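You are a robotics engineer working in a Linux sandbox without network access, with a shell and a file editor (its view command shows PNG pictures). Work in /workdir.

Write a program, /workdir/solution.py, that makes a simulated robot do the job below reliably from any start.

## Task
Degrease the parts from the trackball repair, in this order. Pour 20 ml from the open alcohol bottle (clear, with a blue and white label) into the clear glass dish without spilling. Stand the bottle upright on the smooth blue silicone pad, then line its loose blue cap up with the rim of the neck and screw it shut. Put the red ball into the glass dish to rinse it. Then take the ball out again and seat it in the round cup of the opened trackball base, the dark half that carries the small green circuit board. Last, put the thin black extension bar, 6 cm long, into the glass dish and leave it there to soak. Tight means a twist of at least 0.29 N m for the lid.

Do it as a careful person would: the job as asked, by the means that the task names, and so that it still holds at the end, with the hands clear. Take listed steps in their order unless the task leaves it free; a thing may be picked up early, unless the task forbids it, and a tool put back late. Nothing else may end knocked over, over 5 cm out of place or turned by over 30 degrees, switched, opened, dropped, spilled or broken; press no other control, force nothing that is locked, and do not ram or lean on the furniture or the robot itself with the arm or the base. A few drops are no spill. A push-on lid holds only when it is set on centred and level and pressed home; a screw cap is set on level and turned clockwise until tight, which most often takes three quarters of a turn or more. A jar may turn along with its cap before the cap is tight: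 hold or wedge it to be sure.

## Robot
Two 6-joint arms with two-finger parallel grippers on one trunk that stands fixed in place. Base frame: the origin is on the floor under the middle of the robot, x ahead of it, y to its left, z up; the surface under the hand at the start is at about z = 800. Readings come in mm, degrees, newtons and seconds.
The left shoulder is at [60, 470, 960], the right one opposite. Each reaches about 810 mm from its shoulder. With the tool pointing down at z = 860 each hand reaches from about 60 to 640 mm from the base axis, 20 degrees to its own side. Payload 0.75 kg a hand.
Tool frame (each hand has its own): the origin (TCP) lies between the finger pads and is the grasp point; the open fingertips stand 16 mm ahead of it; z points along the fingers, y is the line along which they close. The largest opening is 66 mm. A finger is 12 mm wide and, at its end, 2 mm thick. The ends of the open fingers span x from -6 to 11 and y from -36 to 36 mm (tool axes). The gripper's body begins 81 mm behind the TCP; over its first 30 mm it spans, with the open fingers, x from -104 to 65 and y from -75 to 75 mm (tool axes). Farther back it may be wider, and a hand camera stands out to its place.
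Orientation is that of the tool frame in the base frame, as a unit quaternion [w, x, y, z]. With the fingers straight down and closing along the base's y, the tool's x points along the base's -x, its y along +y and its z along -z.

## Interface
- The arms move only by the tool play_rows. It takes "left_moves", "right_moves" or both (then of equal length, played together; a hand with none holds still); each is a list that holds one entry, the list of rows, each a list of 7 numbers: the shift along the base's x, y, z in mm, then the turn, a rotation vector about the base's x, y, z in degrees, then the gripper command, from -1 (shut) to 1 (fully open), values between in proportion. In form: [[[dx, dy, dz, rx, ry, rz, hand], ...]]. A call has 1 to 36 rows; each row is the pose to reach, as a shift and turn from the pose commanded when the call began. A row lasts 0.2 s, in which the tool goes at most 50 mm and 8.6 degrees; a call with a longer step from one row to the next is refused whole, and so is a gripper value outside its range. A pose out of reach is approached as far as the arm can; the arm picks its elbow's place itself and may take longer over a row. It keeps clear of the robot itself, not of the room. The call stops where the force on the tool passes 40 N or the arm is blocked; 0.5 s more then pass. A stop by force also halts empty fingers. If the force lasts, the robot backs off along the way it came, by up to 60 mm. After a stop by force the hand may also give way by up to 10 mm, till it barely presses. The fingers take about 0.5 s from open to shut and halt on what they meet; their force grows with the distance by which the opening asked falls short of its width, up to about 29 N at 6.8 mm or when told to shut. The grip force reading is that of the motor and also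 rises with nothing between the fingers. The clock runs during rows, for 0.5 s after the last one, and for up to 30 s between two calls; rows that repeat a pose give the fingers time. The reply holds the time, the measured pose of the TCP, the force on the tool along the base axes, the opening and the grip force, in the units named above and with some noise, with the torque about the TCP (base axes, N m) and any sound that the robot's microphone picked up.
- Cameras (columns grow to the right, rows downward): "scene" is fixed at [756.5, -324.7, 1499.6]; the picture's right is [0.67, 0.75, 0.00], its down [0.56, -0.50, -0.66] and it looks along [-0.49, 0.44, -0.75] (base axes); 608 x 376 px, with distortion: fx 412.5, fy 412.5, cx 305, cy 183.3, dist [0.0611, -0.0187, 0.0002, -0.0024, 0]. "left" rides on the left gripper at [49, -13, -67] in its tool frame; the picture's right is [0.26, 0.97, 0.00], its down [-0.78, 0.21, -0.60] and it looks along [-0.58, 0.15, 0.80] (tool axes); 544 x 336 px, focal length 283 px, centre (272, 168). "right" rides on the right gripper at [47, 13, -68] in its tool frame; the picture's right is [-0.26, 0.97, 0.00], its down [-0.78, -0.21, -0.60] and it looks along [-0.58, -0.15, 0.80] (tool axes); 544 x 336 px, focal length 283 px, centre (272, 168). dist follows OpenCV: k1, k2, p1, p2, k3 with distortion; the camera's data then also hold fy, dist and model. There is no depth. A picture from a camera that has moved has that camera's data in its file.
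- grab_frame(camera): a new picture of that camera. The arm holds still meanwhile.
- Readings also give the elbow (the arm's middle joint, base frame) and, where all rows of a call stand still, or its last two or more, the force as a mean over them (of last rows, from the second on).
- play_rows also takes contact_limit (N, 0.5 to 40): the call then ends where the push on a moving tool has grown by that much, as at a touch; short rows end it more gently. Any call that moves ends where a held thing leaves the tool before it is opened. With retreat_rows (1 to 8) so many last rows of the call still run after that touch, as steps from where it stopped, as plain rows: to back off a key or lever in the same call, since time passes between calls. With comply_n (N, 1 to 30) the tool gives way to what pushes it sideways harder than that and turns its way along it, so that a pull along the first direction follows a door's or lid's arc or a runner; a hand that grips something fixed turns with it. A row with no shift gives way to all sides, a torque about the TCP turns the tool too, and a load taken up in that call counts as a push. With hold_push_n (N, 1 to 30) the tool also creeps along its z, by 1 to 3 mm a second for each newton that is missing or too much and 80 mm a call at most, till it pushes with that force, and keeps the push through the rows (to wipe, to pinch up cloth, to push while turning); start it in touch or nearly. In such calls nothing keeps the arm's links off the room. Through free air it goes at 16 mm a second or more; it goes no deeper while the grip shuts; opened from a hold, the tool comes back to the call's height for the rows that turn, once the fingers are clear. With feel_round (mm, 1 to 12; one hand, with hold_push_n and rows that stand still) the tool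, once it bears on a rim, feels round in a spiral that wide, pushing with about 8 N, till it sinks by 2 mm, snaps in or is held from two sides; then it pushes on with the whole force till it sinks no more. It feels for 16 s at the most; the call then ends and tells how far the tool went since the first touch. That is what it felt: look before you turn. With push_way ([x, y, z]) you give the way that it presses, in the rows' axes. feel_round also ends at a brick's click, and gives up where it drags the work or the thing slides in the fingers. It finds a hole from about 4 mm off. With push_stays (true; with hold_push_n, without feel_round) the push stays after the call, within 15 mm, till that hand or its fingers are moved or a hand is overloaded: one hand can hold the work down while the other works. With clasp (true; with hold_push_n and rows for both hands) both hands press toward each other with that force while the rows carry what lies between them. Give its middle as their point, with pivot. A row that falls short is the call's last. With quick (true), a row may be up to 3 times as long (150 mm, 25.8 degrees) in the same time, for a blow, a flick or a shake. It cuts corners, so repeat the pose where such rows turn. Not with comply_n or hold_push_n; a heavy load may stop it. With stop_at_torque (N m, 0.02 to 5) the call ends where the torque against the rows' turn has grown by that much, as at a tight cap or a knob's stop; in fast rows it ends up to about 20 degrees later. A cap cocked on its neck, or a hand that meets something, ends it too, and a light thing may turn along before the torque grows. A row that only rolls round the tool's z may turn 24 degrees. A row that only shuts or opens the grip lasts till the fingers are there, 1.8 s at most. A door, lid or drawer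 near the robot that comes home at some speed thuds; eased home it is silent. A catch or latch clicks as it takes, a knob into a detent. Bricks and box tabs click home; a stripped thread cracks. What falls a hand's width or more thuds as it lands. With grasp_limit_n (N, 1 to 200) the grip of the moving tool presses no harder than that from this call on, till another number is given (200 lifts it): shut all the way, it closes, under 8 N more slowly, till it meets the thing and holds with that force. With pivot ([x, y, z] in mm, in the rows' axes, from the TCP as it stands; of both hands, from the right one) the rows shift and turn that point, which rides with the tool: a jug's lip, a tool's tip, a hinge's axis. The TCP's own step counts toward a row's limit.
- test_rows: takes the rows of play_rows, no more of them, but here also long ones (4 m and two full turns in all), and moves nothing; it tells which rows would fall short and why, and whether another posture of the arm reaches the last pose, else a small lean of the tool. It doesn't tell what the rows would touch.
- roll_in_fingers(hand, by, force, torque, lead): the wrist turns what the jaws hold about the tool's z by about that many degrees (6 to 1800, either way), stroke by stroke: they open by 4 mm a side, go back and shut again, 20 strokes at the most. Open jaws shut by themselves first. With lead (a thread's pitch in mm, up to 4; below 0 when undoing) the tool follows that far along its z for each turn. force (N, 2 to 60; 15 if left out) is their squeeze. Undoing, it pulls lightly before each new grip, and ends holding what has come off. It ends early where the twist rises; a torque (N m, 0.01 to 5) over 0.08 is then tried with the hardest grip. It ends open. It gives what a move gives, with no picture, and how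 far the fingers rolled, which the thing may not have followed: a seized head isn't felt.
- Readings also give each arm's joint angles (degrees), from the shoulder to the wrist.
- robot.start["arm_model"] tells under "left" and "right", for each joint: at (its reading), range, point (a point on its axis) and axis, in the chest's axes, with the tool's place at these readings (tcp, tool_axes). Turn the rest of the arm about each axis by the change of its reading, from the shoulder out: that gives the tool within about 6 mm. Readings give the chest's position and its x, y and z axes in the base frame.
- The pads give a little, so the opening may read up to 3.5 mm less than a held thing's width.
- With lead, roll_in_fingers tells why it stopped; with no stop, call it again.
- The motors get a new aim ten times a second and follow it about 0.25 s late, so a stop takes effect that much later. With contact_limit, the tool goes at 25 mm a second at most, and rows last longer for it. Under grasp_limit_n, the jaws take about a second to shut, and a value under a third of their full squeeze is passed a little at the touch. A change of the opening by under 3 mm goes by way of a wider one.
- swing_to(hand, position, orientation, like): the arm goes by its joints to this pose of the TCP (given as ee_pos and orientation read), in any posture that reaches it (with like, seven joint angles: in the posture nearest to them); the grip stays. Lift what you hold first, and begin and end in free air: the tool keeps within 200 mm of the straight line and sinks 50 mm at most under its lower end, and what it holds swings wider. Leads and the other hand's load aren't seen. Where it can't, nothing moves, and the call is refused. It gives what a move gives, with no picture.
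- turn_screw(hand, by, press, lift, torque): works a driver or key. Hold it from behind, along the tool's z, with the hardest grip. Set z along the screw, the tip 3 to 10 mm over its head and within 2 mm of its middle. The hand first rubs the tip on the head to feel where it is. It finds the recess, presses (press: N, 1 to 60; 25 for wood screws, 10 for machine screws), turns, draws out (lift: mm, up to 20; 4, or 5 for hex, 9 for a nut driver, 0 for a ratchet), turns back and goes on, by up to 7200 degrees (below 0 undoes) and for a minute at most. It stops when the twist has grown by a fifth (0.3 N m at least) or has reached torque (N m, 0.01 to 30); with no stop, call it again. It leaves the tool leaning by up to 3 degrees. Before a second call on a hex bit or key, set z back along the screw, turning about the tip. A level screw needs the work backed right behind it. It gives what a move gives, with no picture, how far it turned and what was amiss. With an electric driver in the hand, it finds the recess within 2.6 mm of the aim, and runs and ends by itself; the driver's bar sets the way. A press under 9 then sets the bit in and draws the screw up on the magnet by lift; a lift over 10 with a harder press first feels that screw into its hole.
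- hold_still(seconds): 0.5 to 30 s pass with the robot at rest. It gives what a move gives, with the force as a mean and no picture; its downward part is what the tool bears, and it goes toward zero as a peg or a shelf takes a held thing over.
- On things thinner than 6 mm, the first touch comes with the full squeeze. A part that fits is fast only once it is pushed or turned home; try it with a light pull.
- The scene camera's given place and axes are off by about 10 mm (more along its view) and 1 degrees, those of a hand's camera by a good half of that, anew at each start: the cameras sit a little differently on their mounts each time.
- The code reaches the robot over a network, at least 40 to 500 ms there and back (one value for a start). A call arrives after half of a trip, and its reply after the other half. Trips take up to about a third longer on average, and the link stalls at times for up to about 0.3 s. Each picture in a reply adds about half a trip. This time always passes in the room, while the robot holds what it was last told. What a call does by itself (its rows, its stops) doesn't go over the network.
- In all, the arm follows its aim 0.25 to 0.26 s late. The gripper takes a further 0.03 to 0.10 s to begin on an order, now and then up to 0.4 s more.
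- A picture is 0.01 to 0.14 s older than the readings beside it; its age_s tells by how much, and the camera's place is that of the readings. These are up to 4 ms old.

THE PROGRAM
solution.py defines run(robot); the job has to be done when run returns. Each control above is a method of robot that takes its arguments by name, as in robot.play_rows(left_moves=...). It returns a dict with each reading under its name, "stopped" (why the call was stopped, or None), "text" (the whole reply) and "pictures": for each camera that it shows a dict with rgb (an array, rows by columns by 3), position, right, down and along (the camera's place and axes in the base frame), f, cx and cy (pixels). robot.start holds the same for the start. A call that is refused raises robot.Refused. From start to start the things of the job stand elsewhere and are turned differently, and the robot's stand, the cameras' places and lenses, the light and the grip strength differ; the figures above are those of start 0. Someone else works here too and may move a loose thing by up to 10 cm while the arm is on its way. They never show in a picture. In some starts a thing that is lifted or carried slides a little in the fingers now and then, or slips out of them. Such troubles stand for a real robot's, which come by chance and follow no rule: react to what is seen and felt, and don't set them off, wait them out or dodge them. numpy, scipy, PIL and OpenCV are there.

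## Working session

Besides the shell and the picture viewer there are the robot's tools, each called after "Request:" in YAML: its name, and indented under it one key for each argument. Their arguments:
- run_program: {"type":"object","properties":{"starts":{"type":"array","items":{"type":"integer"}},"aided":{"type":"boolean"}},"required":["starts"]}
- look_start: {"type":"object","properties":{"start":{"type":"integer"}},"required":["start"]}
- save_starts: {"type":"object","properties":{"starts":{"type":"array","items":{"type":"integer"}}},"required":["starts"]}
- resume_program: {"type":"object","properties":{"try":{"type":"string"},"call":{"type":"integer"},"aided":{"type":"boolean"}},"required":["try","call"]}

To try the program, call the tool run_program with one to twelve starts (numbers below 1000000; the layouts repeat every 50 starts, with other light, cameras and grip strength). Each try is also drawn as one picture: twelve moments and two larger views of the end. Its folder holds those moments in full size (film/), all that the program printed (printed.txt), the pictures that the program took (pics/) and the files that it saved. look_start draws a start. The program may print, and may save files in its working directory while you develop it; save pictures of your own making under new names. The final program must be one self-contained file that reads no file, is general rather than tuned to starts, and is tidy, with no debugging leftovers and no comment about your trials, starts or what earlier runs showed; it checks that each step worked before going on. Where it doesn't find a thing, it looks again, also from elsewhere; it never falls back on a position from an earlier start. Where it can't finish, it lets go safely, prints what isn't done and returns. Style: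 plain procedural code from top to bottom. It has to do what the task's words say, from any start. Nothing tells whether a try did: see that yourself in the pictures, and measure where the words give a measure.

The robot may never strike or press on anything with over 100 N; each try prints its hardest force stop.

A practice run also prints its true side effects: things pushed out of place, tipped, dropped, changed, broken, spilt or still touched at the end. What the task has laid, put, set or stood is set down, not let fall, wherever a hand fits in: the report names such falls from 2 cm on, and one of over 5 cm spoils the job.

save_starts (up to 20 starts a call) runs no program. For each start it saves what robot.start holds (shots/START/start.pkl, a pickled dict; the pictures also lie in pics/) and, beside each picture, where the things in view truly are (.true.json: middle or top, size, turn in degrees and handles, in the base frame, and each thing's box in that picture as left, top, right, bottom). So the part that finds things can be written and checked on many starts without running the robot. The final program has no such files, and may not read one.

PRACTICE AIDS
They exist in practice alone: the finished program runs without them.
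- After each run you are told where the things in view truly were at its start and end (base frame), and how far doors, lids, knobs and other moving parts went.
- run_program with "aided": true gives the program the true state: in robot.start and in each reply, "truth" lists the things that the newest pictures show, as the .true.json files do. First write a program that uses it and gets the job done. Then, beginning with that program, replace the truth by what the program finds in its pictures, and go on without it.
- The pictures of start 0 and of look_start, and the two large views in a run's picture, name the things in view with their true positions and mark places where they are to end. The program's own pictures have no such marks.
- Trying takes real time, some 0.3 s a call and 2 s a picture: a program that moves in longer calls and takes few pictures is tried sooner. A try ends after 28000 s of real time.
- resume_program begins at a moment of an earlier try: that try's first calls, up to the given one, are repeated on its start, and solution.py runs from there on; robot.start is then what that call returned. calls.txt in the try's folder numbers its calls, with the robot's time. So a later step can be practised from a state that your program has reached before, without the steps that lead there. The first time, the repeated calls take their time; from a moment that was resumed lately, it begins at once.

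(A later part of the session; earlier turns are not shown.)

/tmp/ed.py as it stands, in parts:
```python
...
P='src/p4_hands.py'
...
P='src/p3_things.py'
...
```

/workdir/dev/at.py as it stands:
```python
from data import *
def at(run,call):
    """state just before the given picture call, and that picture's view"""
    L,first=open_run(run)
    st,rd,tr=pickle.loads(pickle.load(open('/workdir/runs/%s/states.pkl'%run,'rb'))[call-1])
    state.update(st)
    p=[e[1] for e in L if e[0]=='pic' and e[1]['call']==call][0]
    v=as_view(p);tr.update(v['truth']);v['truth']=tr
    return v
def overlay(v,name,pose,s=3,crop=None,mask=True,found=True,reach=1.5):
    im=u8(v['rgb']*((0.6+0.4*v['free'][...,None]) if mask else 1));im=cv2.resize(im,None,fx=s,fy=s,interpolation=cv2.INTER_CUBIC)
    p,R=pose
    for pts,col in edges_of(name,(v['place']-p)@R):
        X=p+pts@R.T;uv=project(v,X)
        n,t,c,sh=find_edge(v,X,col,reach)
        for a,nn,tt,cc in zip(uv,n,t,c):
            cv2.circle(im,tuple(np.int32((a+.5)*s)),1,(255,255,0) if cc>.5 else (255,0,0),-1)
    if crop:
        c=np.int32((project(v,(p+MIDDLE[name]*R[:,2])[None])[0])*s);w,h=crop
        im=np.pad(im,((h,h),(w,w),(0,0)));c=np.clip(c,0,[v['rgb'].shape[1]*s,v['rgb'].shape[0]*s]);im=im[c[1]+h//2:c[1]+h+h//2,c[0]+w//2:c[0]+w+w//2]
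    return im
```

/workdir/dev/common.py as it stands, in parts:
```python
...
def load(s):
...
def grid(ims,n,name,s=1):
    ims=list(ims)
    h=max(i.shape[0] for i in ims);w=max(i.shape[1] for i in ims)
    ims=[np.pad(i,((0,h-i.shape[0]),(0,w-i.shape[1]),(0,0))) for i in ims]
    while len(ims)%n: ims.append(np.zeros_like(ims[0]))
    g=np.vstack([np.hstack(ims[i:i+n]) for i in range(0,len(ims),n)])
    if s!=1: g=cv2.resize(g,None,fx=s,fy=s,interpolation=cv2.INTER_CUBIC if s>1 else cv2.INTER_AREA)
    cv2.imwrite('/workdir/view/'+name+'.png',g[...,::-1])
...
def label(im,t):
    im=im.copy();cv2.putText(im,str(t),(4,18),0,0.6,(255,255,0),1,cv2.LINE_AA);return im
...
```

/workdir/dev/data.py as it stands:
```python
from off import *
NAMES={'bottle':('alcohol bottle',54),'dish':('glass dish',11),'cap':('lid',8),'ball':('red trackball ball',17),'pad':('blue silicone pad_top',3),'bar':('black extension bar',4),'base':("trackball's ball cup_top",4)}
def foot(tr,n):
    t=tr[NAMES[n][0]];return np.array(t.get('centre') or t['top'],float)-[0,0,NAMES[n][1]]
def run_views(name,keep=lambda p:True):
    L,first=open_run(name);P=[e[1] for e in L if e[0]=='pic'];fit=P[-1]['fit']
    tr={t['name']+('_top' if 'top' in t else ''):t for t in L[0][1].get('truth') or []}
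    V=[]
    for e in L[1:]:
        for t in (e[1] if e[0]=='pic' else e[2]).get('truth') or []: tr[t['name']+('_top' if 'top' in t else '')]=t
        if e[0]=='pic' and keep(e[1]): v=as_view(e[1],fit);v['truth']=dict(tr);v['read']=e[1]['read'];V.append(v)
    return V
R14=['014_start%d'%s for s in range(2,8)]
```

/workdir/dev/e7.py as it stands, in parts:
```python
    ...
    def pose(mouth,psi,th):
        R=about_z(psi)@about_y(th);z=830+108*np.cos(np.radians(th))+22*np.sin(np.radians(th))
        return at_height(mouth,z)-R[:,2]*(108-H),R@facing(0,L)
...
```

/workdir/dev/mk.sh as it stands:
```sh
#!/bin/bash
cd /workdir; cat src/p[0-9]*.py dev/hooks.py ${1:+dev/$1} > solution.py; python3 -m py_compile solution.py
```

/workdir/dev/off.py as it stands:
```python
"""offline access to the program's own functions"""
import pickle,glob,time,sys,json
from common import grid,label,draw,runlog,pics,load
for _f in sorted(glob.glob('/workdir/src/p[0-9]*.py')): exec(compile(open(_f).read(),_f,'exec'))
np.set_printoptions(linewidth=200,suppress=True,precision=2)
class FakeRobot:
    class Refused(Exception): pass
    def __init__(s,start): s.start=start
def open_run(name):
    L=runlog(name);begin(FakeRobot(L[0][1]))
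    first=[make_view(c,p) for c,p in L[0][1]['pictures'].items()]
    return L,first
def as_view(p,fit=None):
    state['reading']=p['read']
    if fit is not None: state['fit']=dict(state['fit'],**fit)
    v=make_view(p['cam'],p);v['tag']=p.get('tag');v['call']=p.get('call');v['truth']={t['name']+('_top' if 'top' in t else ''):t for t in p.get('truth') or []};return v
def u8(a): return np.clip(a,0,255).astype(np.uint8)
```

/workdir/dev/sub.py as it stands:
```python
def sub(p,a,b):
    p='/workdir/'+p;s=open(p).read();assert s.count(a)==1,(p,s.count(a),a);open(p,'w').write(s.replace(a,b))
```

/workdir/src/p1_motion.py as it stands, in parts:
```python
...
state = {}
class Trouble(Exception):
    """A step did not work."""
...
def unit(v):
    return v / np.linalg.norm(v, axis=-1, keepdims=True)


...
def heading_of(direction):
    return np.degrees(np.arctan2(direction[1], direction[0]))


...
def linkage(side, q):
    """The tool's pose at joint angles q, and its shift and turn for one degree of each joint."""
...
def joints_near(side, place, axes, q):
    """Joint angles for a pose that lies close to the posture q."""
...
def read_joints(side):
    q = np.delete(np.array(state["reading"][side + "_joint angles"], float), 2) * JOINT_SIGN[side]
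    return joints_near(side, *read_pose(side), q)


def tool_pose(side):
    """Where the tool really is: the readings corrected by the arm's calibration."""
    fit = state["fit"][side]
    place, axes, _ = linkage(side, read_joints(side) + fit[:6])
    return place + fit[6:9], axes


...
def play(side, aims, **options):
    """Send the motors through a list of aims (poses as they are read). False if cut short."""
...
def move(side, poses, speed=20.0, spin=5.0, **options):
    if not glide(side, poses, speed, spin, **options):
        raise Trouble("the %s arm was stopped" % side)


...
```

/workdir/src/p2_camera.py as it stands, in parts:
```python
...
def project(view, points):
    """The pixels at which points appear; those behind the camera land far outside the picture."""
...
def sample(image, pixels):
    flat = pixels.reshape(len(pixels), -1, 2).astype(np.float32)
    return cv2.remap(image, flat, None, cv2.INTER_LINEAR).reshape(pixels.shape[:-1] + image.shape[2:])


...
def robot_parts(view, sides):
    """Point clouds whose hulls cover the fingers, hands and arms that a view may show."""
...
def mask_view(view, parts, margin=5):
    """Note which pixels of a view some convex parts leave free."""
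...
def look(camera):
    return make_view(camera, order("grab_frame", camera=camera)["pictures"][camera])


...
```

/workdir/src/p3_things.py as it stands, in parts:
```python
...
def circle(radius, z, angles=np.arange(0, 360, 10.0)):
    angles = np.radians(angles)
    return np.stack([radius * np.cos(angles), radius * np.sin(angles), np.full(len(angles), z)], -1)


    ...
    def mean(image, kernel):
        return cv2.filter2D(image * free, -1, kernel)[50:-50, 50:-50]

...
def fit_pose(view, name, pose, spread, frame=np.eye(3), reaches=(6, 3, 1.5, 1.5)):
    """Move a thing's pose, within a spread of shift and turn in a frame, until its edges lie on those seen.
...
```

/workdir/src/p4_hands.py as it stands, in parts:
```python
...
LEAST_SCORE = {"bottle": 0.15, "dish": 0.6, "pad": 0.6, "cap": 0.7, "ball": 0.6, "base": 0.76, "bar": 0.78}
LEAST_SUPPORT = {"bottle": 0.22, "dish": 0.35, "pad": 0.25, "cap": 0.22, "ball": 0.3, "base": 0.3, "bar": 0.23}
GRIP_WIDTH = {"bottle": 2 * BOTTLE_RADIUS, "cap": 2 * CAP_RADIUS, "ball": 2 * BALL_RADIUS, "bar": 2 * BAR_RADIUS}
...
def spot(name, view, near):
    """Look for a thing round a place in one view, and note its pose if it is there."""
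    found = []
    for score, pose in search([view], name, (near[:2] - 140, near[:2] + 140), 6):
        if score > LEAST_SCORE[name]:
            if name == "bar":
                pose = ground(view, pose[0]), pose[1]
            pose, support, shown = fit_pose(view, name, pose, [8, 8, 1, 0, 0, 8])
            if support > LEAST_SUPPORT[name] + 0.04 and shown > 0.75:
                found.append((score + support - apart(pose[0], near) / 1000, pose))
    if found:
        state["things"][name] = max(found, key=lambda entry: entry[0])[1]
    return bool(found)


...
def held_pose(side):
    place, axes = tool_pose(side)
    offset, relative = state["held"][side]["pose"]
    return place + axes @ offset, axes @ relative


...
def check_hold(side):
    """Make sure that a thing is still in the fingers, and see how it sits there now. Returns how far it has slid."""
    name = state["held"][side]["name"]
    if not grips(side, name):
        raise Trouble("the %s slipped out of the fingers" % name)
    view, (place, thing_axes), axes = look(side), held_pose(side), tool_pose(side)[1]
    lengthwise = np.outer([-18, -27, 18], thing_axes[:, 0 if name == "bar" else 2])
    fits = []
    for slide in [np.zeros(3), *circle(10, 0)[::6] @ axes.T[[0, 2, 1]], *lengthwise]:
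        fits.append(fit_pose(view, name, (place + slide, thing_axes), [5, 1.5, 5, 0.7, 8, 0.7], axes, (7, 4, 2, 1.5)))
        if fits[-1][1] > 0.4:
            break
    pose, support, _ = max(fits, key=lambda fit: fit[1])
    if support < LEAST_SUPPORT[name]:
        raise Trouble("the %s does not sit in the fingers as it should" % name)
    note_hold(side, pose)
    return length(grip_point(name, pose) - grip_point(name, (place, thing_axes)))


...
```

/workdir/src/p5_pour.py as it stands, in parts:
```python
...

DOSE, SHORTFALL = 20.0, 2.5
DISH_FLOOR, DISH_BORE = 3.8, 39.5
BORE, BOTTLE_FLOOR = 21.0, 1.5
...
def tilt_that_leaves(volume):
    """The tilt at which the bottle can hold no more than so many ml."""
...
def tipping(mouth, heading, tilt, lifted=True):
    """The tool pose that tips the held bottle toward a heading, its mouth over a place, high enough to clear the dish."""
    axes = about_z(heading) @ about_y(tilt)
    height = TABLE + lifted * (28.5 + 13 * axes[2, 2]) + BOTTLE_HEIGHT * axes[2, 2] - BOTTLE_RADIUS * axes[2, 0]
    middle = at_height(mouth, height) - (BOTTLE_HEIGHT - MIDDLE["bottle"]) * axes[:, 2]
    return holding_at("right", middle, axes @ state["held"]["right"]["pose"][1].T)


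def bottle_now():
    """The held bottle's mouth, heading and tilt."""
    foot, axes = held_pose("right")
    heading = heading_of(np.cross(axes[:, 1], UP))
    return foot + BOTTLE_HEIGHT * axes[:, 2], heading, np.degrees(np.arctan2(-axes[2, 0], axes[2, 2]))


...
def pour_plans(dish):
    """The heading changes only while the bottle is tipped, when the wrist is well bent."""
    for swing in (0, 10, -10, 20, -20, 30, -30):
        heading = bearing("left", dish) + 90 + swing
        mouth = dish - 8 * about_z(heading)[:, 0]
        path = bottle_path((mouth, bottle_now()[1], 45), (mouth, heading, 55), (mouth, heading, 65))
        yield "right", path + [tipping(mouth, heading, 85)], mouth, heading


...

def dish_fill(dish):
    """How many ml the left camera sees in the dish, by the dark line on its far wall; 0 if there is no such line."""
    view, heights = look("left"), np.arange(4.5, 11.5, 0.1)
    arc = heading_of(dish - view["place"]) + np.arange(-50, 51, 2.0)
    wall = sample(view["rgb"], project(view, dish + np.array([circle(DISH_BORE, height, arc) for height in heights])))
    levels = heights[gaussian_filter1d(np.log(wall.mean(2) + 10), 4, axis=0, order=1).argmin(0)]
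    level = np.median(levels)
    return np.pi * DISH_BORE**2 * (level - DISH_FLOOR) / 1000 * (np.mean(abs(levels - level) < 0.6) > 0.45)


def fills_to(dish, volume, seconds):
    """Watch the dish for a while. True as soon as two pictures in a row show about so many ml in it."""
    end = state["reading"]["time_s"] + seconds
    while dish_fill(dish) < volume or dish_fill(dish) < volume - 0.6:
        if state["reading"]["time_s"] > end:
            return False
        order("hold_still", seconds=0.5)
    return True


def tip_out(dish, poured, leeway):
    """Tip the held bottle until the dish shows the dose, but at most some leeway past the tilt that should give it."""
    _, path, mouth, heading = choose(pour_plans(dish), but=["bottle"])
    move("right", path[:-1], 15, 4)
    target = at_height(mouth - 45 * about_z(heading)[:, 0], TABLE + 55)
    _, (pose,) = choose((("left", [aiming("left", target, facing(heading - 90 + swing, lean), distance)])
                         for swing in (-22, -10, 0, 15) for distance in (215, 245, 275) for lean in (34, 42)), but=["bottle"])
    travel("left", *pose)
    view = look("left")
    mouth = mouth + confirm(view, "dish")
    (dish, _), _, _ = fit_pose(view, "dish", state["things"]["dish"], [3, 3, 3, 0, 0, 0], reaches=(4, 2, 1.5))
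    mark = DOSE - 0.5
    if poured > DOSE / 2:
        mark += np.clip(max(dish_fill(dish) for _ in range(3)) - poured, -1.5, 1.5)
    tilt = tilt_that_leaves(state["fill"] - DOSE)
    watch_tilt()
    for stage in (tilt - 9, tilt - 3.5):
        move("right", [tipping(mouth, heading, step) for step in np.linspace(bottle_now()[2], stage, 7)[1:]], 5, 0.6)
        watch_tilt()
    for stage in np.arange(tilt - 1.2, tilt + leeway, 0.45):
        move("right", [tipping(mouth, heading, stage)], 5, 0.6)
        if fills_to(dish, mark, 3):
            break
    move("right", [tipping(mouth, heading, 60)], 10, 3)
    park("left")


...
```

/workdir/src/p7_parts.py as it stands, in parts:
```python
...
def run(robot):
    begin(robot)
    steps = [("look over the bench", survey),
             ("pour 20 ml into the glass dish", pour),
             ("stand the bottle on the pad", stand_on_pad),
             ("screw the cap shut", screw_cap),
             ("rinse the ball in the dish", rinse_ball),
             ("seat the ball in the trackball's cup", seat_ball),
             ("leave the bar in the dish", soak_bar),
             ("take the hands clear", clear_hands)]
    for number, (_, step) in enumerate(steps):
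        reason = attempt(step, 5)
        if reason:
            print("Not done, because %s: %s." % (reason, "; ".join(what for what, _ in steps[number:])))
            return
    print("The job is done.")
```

```bash
cd /workdir/dev && cat > t_b.py <<'E'
from at import *
ims=[]
for r,c in (('027_start29',71),('027_start29',77)):
    v=at(r,c);pose=fit_pose(v,'bottle',held_pose('right'),[5,1.5,5,.7,8,.7],tool_pose('right')[1],(7,4,2,1.5));print(pose[1:]);ims.append(overlay(v,'bottle',pose[0],s=1.7))
v=at('027_start33',56);pose=fit_pose(v,'bottle',state['things']['bottle'],[3,3,.5,0,0,3]);print(pose[1:]);ims.append(overlay(v,'bottle',pose[0],s=1.7))
L=open('/workdir/runs/027_start35/out.txt').read().split('\n');i=[k for k,l in enumerate(L) if 'grasp right bottle' in l][0];c=int(L[i+5].split()[1])
v=at('027_start35',c);pose=fit_pose(v,'bottle',held_pose('right'),[5,1.5,5,.7,8,.7],tool_pose('right')[1],(7,4,2,1.5));print(pose[1:]);ims.append(overlay(v,'bottle',pose[0],s=1.7))
grid(ims,2,'a')
E
python3 t_b.py
```

```text
(np.float64(0.14880426002271246), np.float64(0.4375))
(np.float64(0.25806451612903225), np.float64(0.4514285714285714))
(np.float64(0.19763690027697334), np.float64(1.0))
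(np.float64(0.2857142857142857), np.float64(0.6473988439306358))
```

View /workdir/view/a.png

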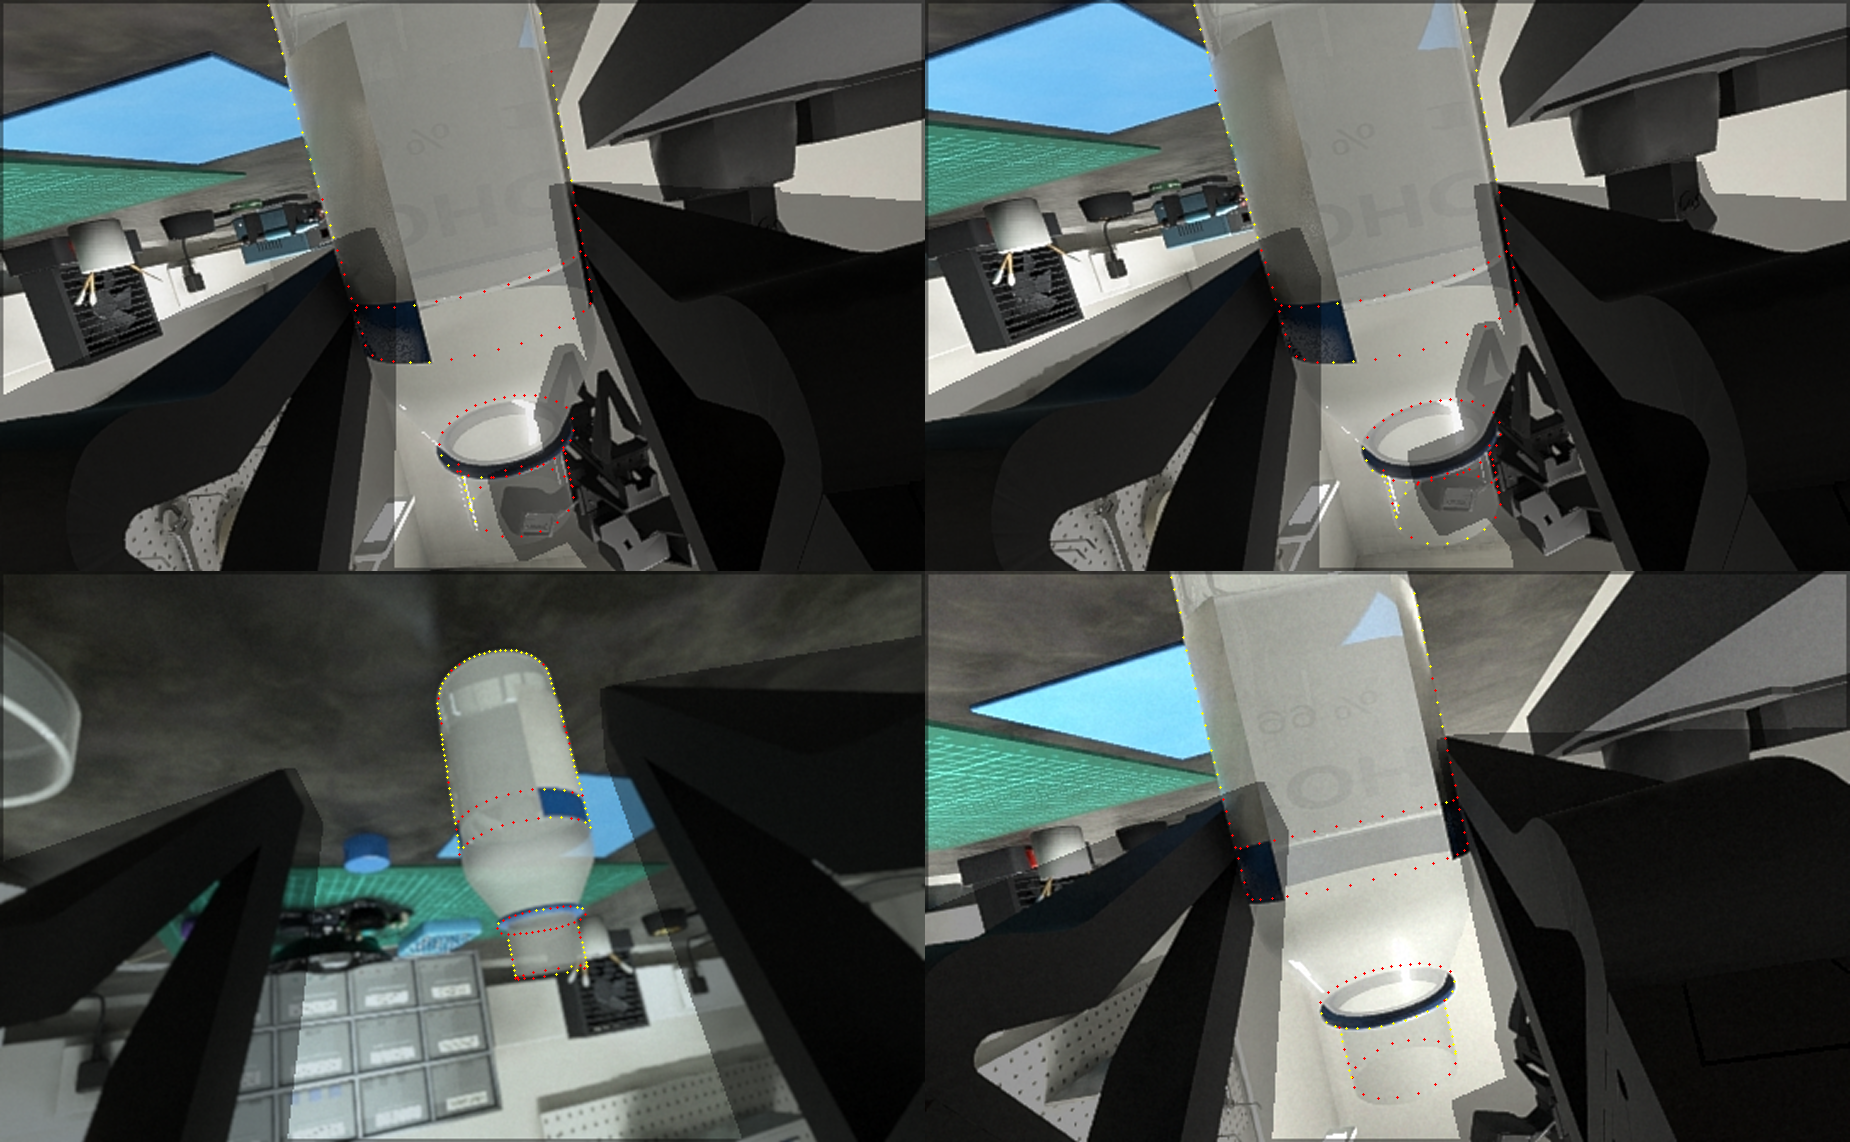

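```bash
cd /workdir/dev && python3 - <<'E'
from sub import sub
p='src/p4_hands.py'
sub(p,'LEAST_SUPPORT = {"bottle": 0.22,','LEAST_SUPPORT = {"bottle": 0.14,')
sub(p,'support > LEAST_SUPPORT[name] + 0.04 and','support > max(LEAST_SUPPORT[name], 0.26) and')
sub(p,'''tool_pose(side)[1]
    lengthwise''','''tool_pose(side)[1]
    mask_view(view, robot_parts(view, [side]))
    lengthwise''')
E
cat > pours.py <<'E'
import glob,sys,numpy as np
from off import tilt_that_leaves
R=[]
for pat in sys.argv[1:]:
  for d in sorted(glob.glob('/workdir/runs/%s*'%pat)):
    fills=[];lv=[];ev=[]
    for l in open(d+'/out.txt'):
        w=l.split()
        if w[:2]==['<','measure_fill']:
            if lv: ev.append((fills[0],fills[0]-float(w[2]),np.array(lv)));lv=[]
            fills.append(float(w[2]))
        if w[:1]==['level']: lv.append((float(w[2]),float(w[3]),float(w[5])))
    for k,(f0,p,lv) in enumerate(ev):
        t=lv[:,2].max();dwell=lv[-1,0]-lv[lv[:,2]>t-.3,0].min()
        vols=np.arange(10,30,.05);m=vols[np.argmin([abs(tilt_that_leaves(f0-v)-t) for v in vols])]
        print(d.split('/')[-1],k,'fill %.1f poured %.1f dish %.1f model %.1f tilt %.2f dwell %.1f zeros %d'%(f0,p,lv[-2:,1].mean(),m,t,dwell,(lv[-8:,1]==0).sum()));R.append((p,lv[-2:,1].mean(),m,dwell))
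R=np.array(R);print('poured-dish',(R[:,0]-R[:,1]).mean(),(R[:,0]-R[:,1]).std(),'poured-model',(R[:,0]-R[:,2]).mean(),(R[:,0]-R[:,2]).std())
for w in (.2,.35,.5): e=R[:,0]-(1-w)*R[:,1]-w*R[:,2];print(w,e.mean().round(2),e.std().round(2))
E
python3 pours.py 022 024 027
```

```text
022_start16 0 fill 78.6 poured 19.7 dish 20.6 model 22.4 tilt 83.35 dwell 3.4 zeros 0
022_start19 0 fill 79.1 poured 22.2 dish 19.1 model 25.2 tilt 83.90 dwell 1.4 zeros 0
022_start2 0 fill 78.6 poured 20.0 dish 10.3 model 26.1 tilt 84.27 dwell 1.3 zeros 1
022_start20 0 fill 77.2 poured 17.7 dish 19.6 model 22.0 tilt 83.61 dwell 5.6 zeros 0
022_start20 1 fill 77.2 poured 18.8 dish 15.7 model 23.2 tilt 83.90 dwell 0.0 zeros 0
022_start22 0 fill 79.1 poured 20.8 dish 19.9 model 21.5 tilt 83.00 dwell 8.5 zeros 0
022_start23 0 fill 78.6 poured 18.0 dish 18.6 model 24.0 tilt 83.74 dwell 3.1 zeros 0
024_start21 0 fill 78.6 poured 18.8 dish 17.4 model 25.1 tilt 84.03 dwell 3.5 zeros 0
024_start24 0 fill 78.6 poured 19.7 dish 19.6 model 22.8 tilt 83.45 dwell 2.7 zeros 0
024_start25 0 fill 78.8 poured 21.3 dish 18.6 model 24.7 tilt 83.85 dwell 2.8 zeros 0
024_start26 0 fill 78.8 poured 18.6 dish 19.9 model 22.1 tilt 83.22 dwell 5.8 zeros 1
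024_start32 0 fill 78.3 poured 18.6 dish 16.6 model 24.0 tilt 83.81 dwell 1.6 zeros 0
024_start37 0 fill 78.8 poured 17.5 dish 16.4 model 22.0 tilt 83.18 dwell 0.0 zeros 0
024_start37 1 fill 78.8 poured 19.1 dish 17.1 model 20.3 tilt 82.76 dwell 3.9 zeros 0
024_start38 0 fill 78.3 poured 16.1 dish 19.9 model 20.2 tilt 82.89 dwell 6.8 zeros 0
024_start38 1 fill 78.3 poured 18.8 dish 18.1 model 27.2 tilt 84.62 dwell 1.3 zeros 0
024_start39 0 fill 78.3 poured 19.4 dish 19.9 model 20.0 tilt 82.83 dwell 9.2 zeros 0
027_start27 0 fill 78.6 poured 18.6 dish 19.6 model 22.9 tilt 83.47 dwell 1.5 zeros 0
027_start28 0 fill 78.6 poured 18.8 dish 20.9 model 22.5 tilt 83.38 dwell 0.0 zeros 2
027_start29 0 fill 78.6 poured 20.5 dish 21.8 model 26.0 tilt 84.24 dwell 0.0 zeros 2
027_start30 0 fill 78.6 poured 20.8 dish 19.6 model 22.6 tilt 83.41 dwell 2.6 zeros 0
027_start31 0 fill 78.8 poured 21.9 dish 21.1 model 25.9 tilt 84.15 dwell 0.0 zeros 0
027_start33 0 fill 78.6 poured 21.1 dish 20.4 model 23.4 tilt 83.59 dwell 4.1 zeros 0
027_start34 0 fill 78.6 poured 17.5 dish 19.6 model 22.8 tilt 83.45 dwell 4.3 zeros 0
027_start34 1 fill 78.6 poured 23.0 dish 22.8 model 26.7 tilt 84.41 dwell 1.8 zeros 0
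027_start35 0 fill 78.0 poured 18.6 dish 20.4 model 18.2 tilt 82.45 dwell 5.0 zeros 0
027_start36 0 fill 78.8 poured 20.2 dish 19.9 model 21.7 tilt 83.11 dwell 5.5 zeros 0
poured-dish 0.47458962757342 2.464714112678598 poured-model -3.6550400020563956 1.9698909230230388
0.2 -0.35 1.94
0.35 -0.97 1.63
0.5 -1.59 1.44
```

```bash
cd /workdir/dev && cat > dishds.py <<'E'
from at import *
import os
out=pickle.load(open('/tmp/dishds.pkl','rb')) if os.path.exists('/tmp/dishds.pkl') else {}
for pat in sys.argv[1:]:
  for d in sorted(glob.glob('/workdir/runs/%s*'%pat)):
    r=d.split('/')[-1]
    if (r,0) in out: continue
    fills=[];lv=[];ev=[];dish=None
    for l in open(d+'/out.txt'):
        w=l.replace('[',' ').replace(']',' ').split()
        if w[:2]==['<','measure_fill']:
            if lv: ev.append((fills[0]-float(w[2]),np.array(lv),dish));lv=[]
            fills.append(float(w[2]))
        if w[:1]==['level']: lv.append((int(w[1]),float(w[2]),float(w[3]),float(w[5])))
        if w[:1]==['fit'] and w[2:4]==['dish','l'] and not lv: dish=(int(w[1]),np.array(w[4:7],float)-[0,0,11])
    L,_=open_run(r);S=pickle.load(open(d+'/states.pkl','rb'));P={e[1]['call']:e[1] for e in L if e[0]=='pic'}
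    for k,(p,lv,dish) in enumerate(ev):
        V=[]
        for c in [dish[0],*lv[:,0].astype(int)]:
            st,rd,tr=pickle.loads(S[c-1]);state.update(st);v=as_view(P[c]);v['rgb']=u8(v['rgb']);v['free']=v['free'].astype(np.uint8);V.append(v)
        out[r,k]=dict(poured=p,lv=lv,dish=dish[1],V=V,things=st['things'])
pickle.dump(out,open('/tmp/dishds.pkl','wb'))
print(len(out),{k:v for k,v in V[-1]['truth']['glass dish'].items()})
E
python3 dishds.py 022 024 027; cat > t_d.py <<'E'
from at import *
D=pickle.load(open('/tmp/dishds.pkl','rb'));ims=[]
for (r,k),e in list(D.items())[7:]:
    row=[]
    for v in (e['V'][0],e['V'][-1]):
        dish=e['dish'];H=np.arange(25,-2,-.2);arc=heading_of(dish-v['place'])+np.arange(-60,60,.65)
        w=sample(np.float32(v['rgb']),project(v,dish+np.array([circle(DISH_BORE,h,arc) for h in H])));w=u8(w*110/w.mean())
        for h,c in ((3.8,(0,255,0)),(3.8+e['poured']/4.9,(255,0,0)),(21.3,(0,255,0))): w[int(round((25-h)/.2)),:10]=c
        row.append(w)
    ims.append(label(np.hstack(row),'%s %.1f'%(r[1:3]+r[9:],e['poured']-e['lv'][-2:,2].mean())))
grid(ims,5,'a')
E
python3 t_d.py
```

```text
27 {'name': 'glass dish', 'centre': [341.0, -85.0, 811.0], 'size': [86.0, 86.0, 22.0], 'yaw': 174.0, 'tilt': 0, 'foot_top_z': [800.0, 822.0]}
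```

View /workdir/view/a.png

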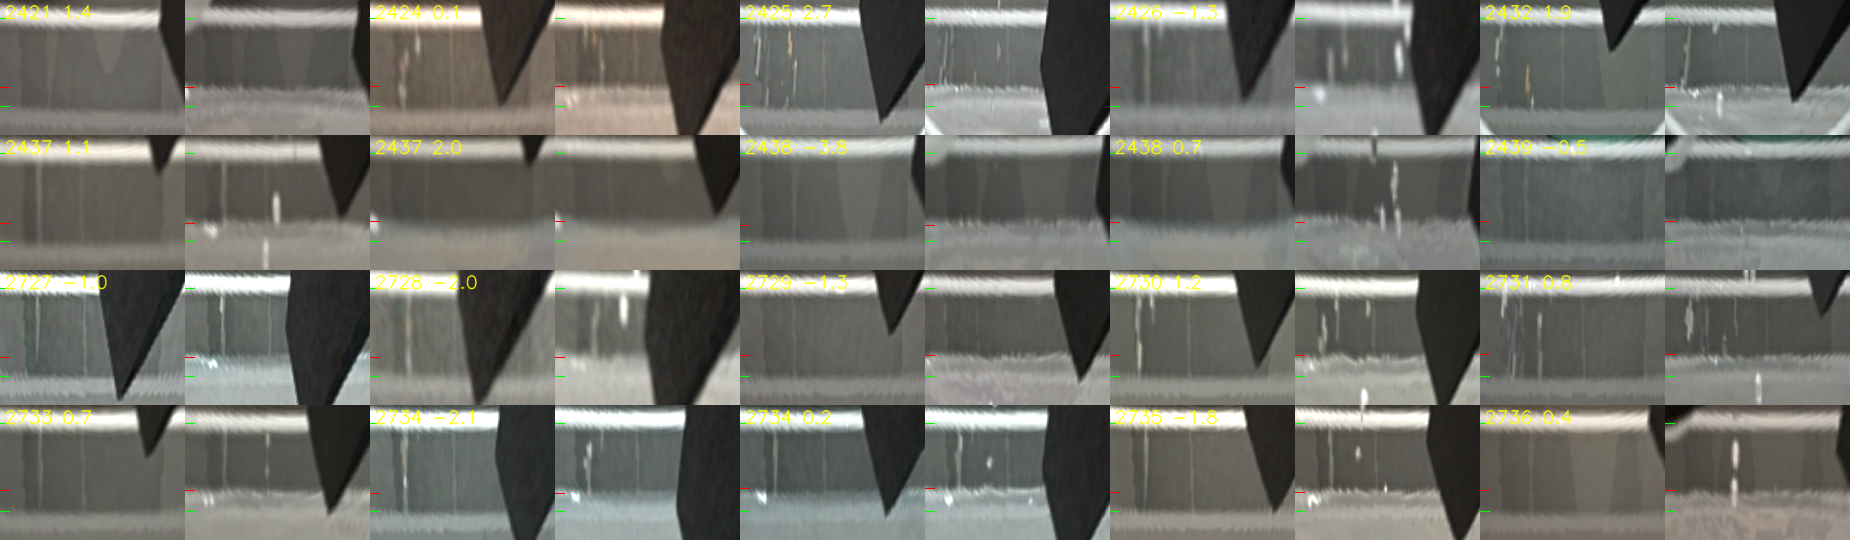

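```bash
cd /workdir/dev && cat > t_d.py <<'E'
from at import *
D=pickle.load(open('/tmp/dishds.pkl','rb'))
H=np.arange(1.5,27,.1)
def meas(v,dish,lo=4.5,hi=11.5,a=(-60,31)):
    arc=heading_of(dish-v['place'])+np.arange(*a,2.)
    w=sample(np.float32(v['rgb']),project(v,dish+np.array([circle(DISH_BORE,h,arc) for h in H]))).mean(2)
    w=w[:,w[H>19].max(0)>0.75*np.percentile(w[H>19].max(0),75)]
    o=[]
    for x in (np.log(w+10),w):
        d=gaussian_filter1d(x,4,axis=0,order=1);m=(H>lo)&(H<hi);l=H[m][d[m].argmin(0)];l0=np.median(l);ok=abs(l-l0)<.8
        m=H>17;o+=[l[ok].mean(),np.median(H[m][d[m].argmax(0)]),np.median(H[m][d[m].argmin(0)])]
    return o+[ok.mean()]
R=[]
for (r,k),e in D.items():
    m=np.mean([meas(v,e['dish']) for v in e['V'][-2:]],0);m0=meas(e['V'][0],e['dish'],1.6,6) if k==0 else [np.nan]*7
    true=3.8+e['poured']/4.9;v=e['V'][0];el=np.degrees(np.arcsin(unit(v['place']-e['dish'])[2]));lv=e['lv']
    dwell=lv[-1,1]-lv[lv[:,3]>lv[:,3].max()-.3,1].min()
    R.append([true,*m,m0[0],m0[3],el,dwell]);print(r[1:3]+r[9:].ljust(2),'err log %.2f lin %.2f | rim lo %.2f hi %.2f | ok %.2f floor %.2f %.2f | el %.0f dwell %.1f'%(m[0]-true,m[3]-true,m[4],m[5],m[6],m0[0],m0[3],el,dwell))
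R=np.array(R)
for n,e in (('log',R[:,1]),('lin',R[:,4]),('lin-rimlo',R[:,4]-R[:,5]),('lin-rimmid',R[:,4]-R[:,5:7].mean(1)),('lin-floor',R[:,4]-R[:,9])):
    e=e-R[:,0];print(n,np.nanmean(e).round(2),(4.9*np.nanstd(e)).round(2),'settled',np.nanmean(e[R[:,-1]>3]).round(2),(4.9*np.nanstd(e[R[:,-1]>3])).round(2))
E
python3 t_d.py
```

```text
2216 err log 0.21 lin 0.05 | rim lo 20.83 hi 24.08 | ok 0.97 floor 3.86 3.70 | el 34 dwell 3.4
2219 err log -0.55 lin -0.63 | rim lo 20.20 hi 23.30 | ok 0.81 floor 3.75 3.63 | el 33 dwell 1.4
222  err log 0.00 lin -1.52 | rim lo 20.60 hi 24.00 | ok 0.65 floor 3.61 3.51 | el 33 dwell 1.3
2220 err log 0.46 lin 0.34 | rim lo 20.53 hi 23.70 | ok 0.98 floor 3.52 3.42 | el 31 dwell 5.6
2220 err log -0.60 lin -0.81 | rim lo 20.30 hi 23.50 | ok 0.81 floor nan nan | el 30 dwell 0.0
2222 err log -0.18 lin -0.34 | rim lo 20.35 hi 23.48 | ok 0.98 floor 3.41 3.26 | el 34 dwell 8.5
2223 err log 0.19 lin 0.09 | rim lo 20.55 hi 23.80 | ok 0.95 floor 3.63 3.50 | el 33 dwell 3.1
2421 err log -0.13 lin -0.20 | rim lo 20.05 hi 23.10 | ok 0.99 floor 3.06 2.99 | el 29 dwell 3.5
2424 err log -0.02 lin -0.20 | rim lo 20.00 hi 23.50 | ok 1.00 floor 3.20 3.07 | el 34 dwell 2.7
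2425 err log -0.50 lin -0.57 | rim lo 20.20 hi 23.15 | ok 0.95 floor 3.28 3.23 | el 26 dwell 2.8
2426 err log 0.34 lin 0.09 | rim lo 20.60 hi 24.30 | ok 0.89 floor 3.82 3.71 | el 32 dwell 5.8
2432 err log -0.35 lin -0.40 | rim lo 20.38 hi 23.35 | ok 0.85 floor 3.23 3.15 | el 24 dwell 1.6
2437 err log -0.29 lin -0.46 | rim lo 20.25 hi 23.50 | ok 0.94 floor 3.27 3.16 | el 31 dwell 0.0
2437 err log -0.28 lin -1.07 | rim lo 20.83 hi 24.15 | ok 0.63 floor nan nan | el 31 dwell 3.9
2438 err log 0.76 lin 0.60 | rim lo 21.35 hi 24.65 | ok 0.93 floor 3.80 3.68 | el 29 dwell 6.8
2438 err log 0.08 lin -0.24 | rim lo 21.05 hi 24.30 | ok 0.70 floor nan nan | el 29 dwell 1.3
2439 err log 0.09 lin -0.00 | rim lo 20.65 hi 23.75 | ok 0.92 floor 3.66 3.58 | el 30 dwell 9.2
2727 err log 0.38 lin 0.25 | rim lo 20.60 hi 23.90 | ok 0.69 floor 3.71 3.56 | el 34 dwell 1.5
2728 err log 0.48 lin 0.22 | rim lo 20.80 hi 24.40 | ok 0.89 floor 4.04 3.88 | el 32 dwell 0.0
2729 err log 0.26 lin 0.18 | rim lo 20.45 hi 23.55 | ok 0.95 floor 3.55 3.42 | el 33 dwell 0.0
2730 err log -0.26 lin -0.38 | rim lo 20.10 hi 23.30 | ok 0.97 floor 3.62 3.45 | el 34 dwell 2.6
2731 err log -0.30 lin -0.39 | rim lo 20.10 hi 23.30 | ok 0.97 floor 3.42 3.35 | el 32 dwell 0.0
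2733 err log 0.04 lin -0.12 | rim lo 19.95 hi 23.30 | ok 0.94 floor 3.53 3.39 | el 31 dwell 4.1
2734 err log 0.44 lin 0.31 | rim lo 20.65 hi 23.80 | ok 0.53 floor 3.46 3.33 | el 34 dwell 4.3
2734 err log 0.00 lin -0.11 | rim lo 20.40 hi 23.78 | ok 0.96 floor nan nan | el 35 dwell 1.8
2735 err log 0.41 lin 0.29 | rim lo 20.70 hi 23.80 | ok 0.94 floor 3.73 3.61 | el 35 dwell 5.0
2736 err log -0.11 lin -0.20 | rim lo 20.40 hi 23.33 | ok 0.89 floor 3.31 3.22 | el 29 dwell 5.5
log 0.02 1.69 settled 0.17 1.43
lin -0.19 2.24 settled -0.01 1.94
lin-rimlo -20.67 2.28 settled -20.58 2.12
lin-rimmid -22.28 2.36 settled -22.19 2.23
lin-floor -3.55 2.06 settled -3.37 1.07
```

```bash
cd /workdir/dev && cat > t_d.py <<'E'
from at import *
D=pickle.load(open('/tmp/dishds.pkl','rb'))
H=np.arange(4.5,27,.1)
def meas(v,dish,a=(-60,31),sg=4):
    arc=heading_of(dish-v['place'])+np.arange(*a,2.)
    w=np.log(sample(np.float32(v['rgb']),project(v,dish+np.array([circle(DISH_BORE,h,arc) for h in H]))).mean(2)+10)
    top=w[H>19].max(0);w=w[:,top>np.percentile(top,75)-.3]
    d=gaussian_filter1d(w,sg,axis=0,order=1);l=H[d[H<11.5].argmin(0)];l0=np.median(l);ok=abs(l-l0)<.8
    m=H>17;p=np.median(d,1);pk=gaussian_filter1d(np.median(w,1),12,order=2,mode='nearest')
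    return l[ok].mean(),l0,H[p[H<11.5].argmin()],H[m][p[m].argmax()],H[m][p[m].argmin()],H[m][pk[m].argmin()],ok.mean()
for a in ((-60,31),(-60,11),(-45,16)):
  R=[]
  for (r,k),e in D.items():
    m=np.mean([meas(v,e['dish'],a) for v in e['V'][-2:]],0)
    true=3.8+e['poured']/4.9;v=e['V'][0];el=np.degrees(np.arcsin(unit(v['place']-e['dish'])[2]));lv=e['lv']
    dwell=lv[-1,1]-lv[lv[:,3]>lv[:,3].max()-.3,1].min()
    R.append([true,*m,el,dwell])
  R=np.array(R);print(a,'ok',pc(R[:,7]))
  for n,l in (('mean',R[:,1]),('med',R[:,2]),('prof',R[:,3])):
    print(n,*['%s %.2f+-%.2f (el %.3f dw %.3f)'%(m,(l-r-R[:,0]).mean(),4.9*(l-r-R[:,0]).std(),np.polyfit(R[:,8],l-r-R[:,0],1)[0],np.polyfit(R[:,9],l-r-R[:,0],1)[0]) for m,r in (('lo',R[:,4]),('mid',R[:,4:6].mean(1)),('pk',R[:,6]))])
print((4.9*(R[:,1]-R[:,4:6].mean(1)-R[:,0]+22.1)).round(1))
E
python3 t_d.py
```

```text
Traceback (most recent call last):
  File "/workdir/dev/t_d.py", line 18, in <module>
    R=np.array(R);print(a,'ok',pc(R[:,7]))
                               ^^
NameError: name 'pc' is not defined
```

```bash
cd /workdir/dev && sed -i 's/^from at import/from ds import/' t_d.py && python3 t_d.py
```

```text
(-60, 31) ok [0.57 0.63 0.97]
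mean lo -20.24+-1.56 (el 0.050 dw -0.000) mid -22.09+-1.40 (el 0.027 dw 0.014) pk -22.25+-1.37 (el 0.016 dw 0.016)
med lo -20.22+-1.49 (el 0.048 dw -0.004) mid -22.08+-1.34 (el 0.024 dw 0.010) pk -22.24+-1.32 (el 0.013 dw 0.012)
prof lo -20.25+-1.66 (el 0.050 dw 0.003) mid -22.11+-1.57 (el 0.026 dw 0.018) pk -22.27+-1.52 (el 0.015 dw 0.019)
(-60, 11) ok [0.58 0.64 0.97]
mean lo -20.19+-1.44 (el 0.055 dw -0.007) mid -22.06+-1.13 (el 0.026 dw 0.006) pk -22.20+-1.07 (el 0.010 dw 0.009)
med lo -20.19+-1.38 (el 0.050 dw -0.010) mid -22.06+-1.12 (el 0.021 dw 0.003) pk -22.20+-1.07 (el 0.004 dw 0.006)
prof lo -20.19+-1.49 (el 0.059 dw -0.007) mid -22.05+-1.22 (el 0.030 dw 0.006) pk -22.20+-1.16 (el 0.013 dw 0.009)
(-45, 16) ok [0.63 0.75 0.97]
mean lo -20.24+-1.57 (el 0.058 dw 0.004) mid -22.11+-1.45 (el 0.030 dw 0.014) pk -22.25+-1.42 (el 0.019 dw 0.026)
med lo -20.23+-1.53 (el 0.056 dw -0.002) mid -22.11+-1.40 (el 0.028 dw 0.008) pk -22.25+-1.37 (el 0.017 dw 0.020)
prof lo -20.23+-1.46 (el 0.061 dw 0.001) mid -22.10+-1.35 (el 0.033 dw 0.012) pk -22.25+-1.34 (el 0.022 dw 0.023)
[-1.4 -0.7 -3.5  1.6 -1.9 -0.7  0.7  1.3  1.5 -0.3 -0.2 -0.7 -0.  -1.7 -0.8 -3.5 -0.3  1.1 -0.2  1.4  0.5  0.8  2.6  1.4  0.5  1.3 -0.1]
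```

```bash
cd /workdir/dev && python3 - <<'E'
from sub import sub
p='/workdir/src/p5_pour.py'
s=open(p).read()
a=s.index('def dish_fill');b=s.index('def tip_out')
s=s[:a]+'''def dish_fill(dish):
    """How many ml the left camera sees in the dish, by how far under the bright rim the liquid meets the far wall."""
    view, heights = look("left"), np.arange(4.5, 27, 0.1)
    high, low = heights > 17, heights < 11.5
    arc = heading_of(dish - view["place"]) + np.arange(-60, 11, 2.0)
    pixels = project(view, dish + np.array([circle(DISH_BORE, height, arc) for height in heights]))
    wall = np.log(sample(view["rgb"], pixels).mean(2) + 10)
    wall = wall[:, wall[high].max(0) > np.percentile(wall[high].max(0), 75) - 0.3]
    rim = heights[high][gaussian_filter1d(np.median(wall, 1), 12, order=2, mode="nearest")[high].argmin()]
    levels = heights[gaussian_filter1d(wall, 4, axis=0, order=1)[low].argmin(0)]
    if np.mean(abs(levels - np.median(levels)) < 0.8) < 0.5:
        return 0.0
    return np.pi * DISH_BORE**2 * (DISH_DEPTH - rim + np.median(levels)) / 1000


def trickle(dish, volume, steepest):
    """Tip the bottle on by the wrist alone, which moves smoothly, until the dish shows so many ml."""
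    seen = [0.0, 0.0]
    for _ in range(28):
        seen.append(dish_fill(dish))
        if np.median(seen[-3:]) >= volume:
            return
        q = joints_near("right", *state["aim"]["right"], read_joints("right"))
        q[4] += 0.15 * (bottle_now()[2] < steepest)
        if not play("right", [linkage("right", q)[:2]] * 3):
            raise Trouble("the right arm was stopped while pouring")


'''+s[b:]
open(p,'w').write(s)
p='src/p5_pour.py'
sub(p,'DISH_FLOOR, DISH_BORE = 3.8, 39.5','DISH_FLOOR, DISH_BORE, DISH_DEPTH = 3.8, 39.5, 18.4')
sub(p,'DOSE, SHORTFALL = 20.0, 2.5','DOSE, SHORTFALL = 20.0, 2.0')
sub(p,'mouth = dish - 8 *','mouth = dish - 5 *')
sub(p,'mark = DOSE - 0.5','mark = DOSE - 0.2')
sub(p,'np.clip(max(dish_fill(dish) for _ in range(3)) - poured, -1.5, 1.5)','np.clip(np.median([dish_fill(dish) for _ in range(3)]) - poured, -1.0, 1.5)')
sub(p,'''    for stage in np.arange(tilt - 1.2, tilt + leeway, 0.45):
        move("right", [tipping(mouth, heading, stage)], 5, 0.6)
        if fills_to(dish, mark, 3):
            break
''','''    move("right", [tipping(mouth, heading, tilt - 1.2)], 5, 0.6)
    trickle(dish, mark, tilt + leeway)
''')
E
./mk.sh
```

```text
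(no output)
```

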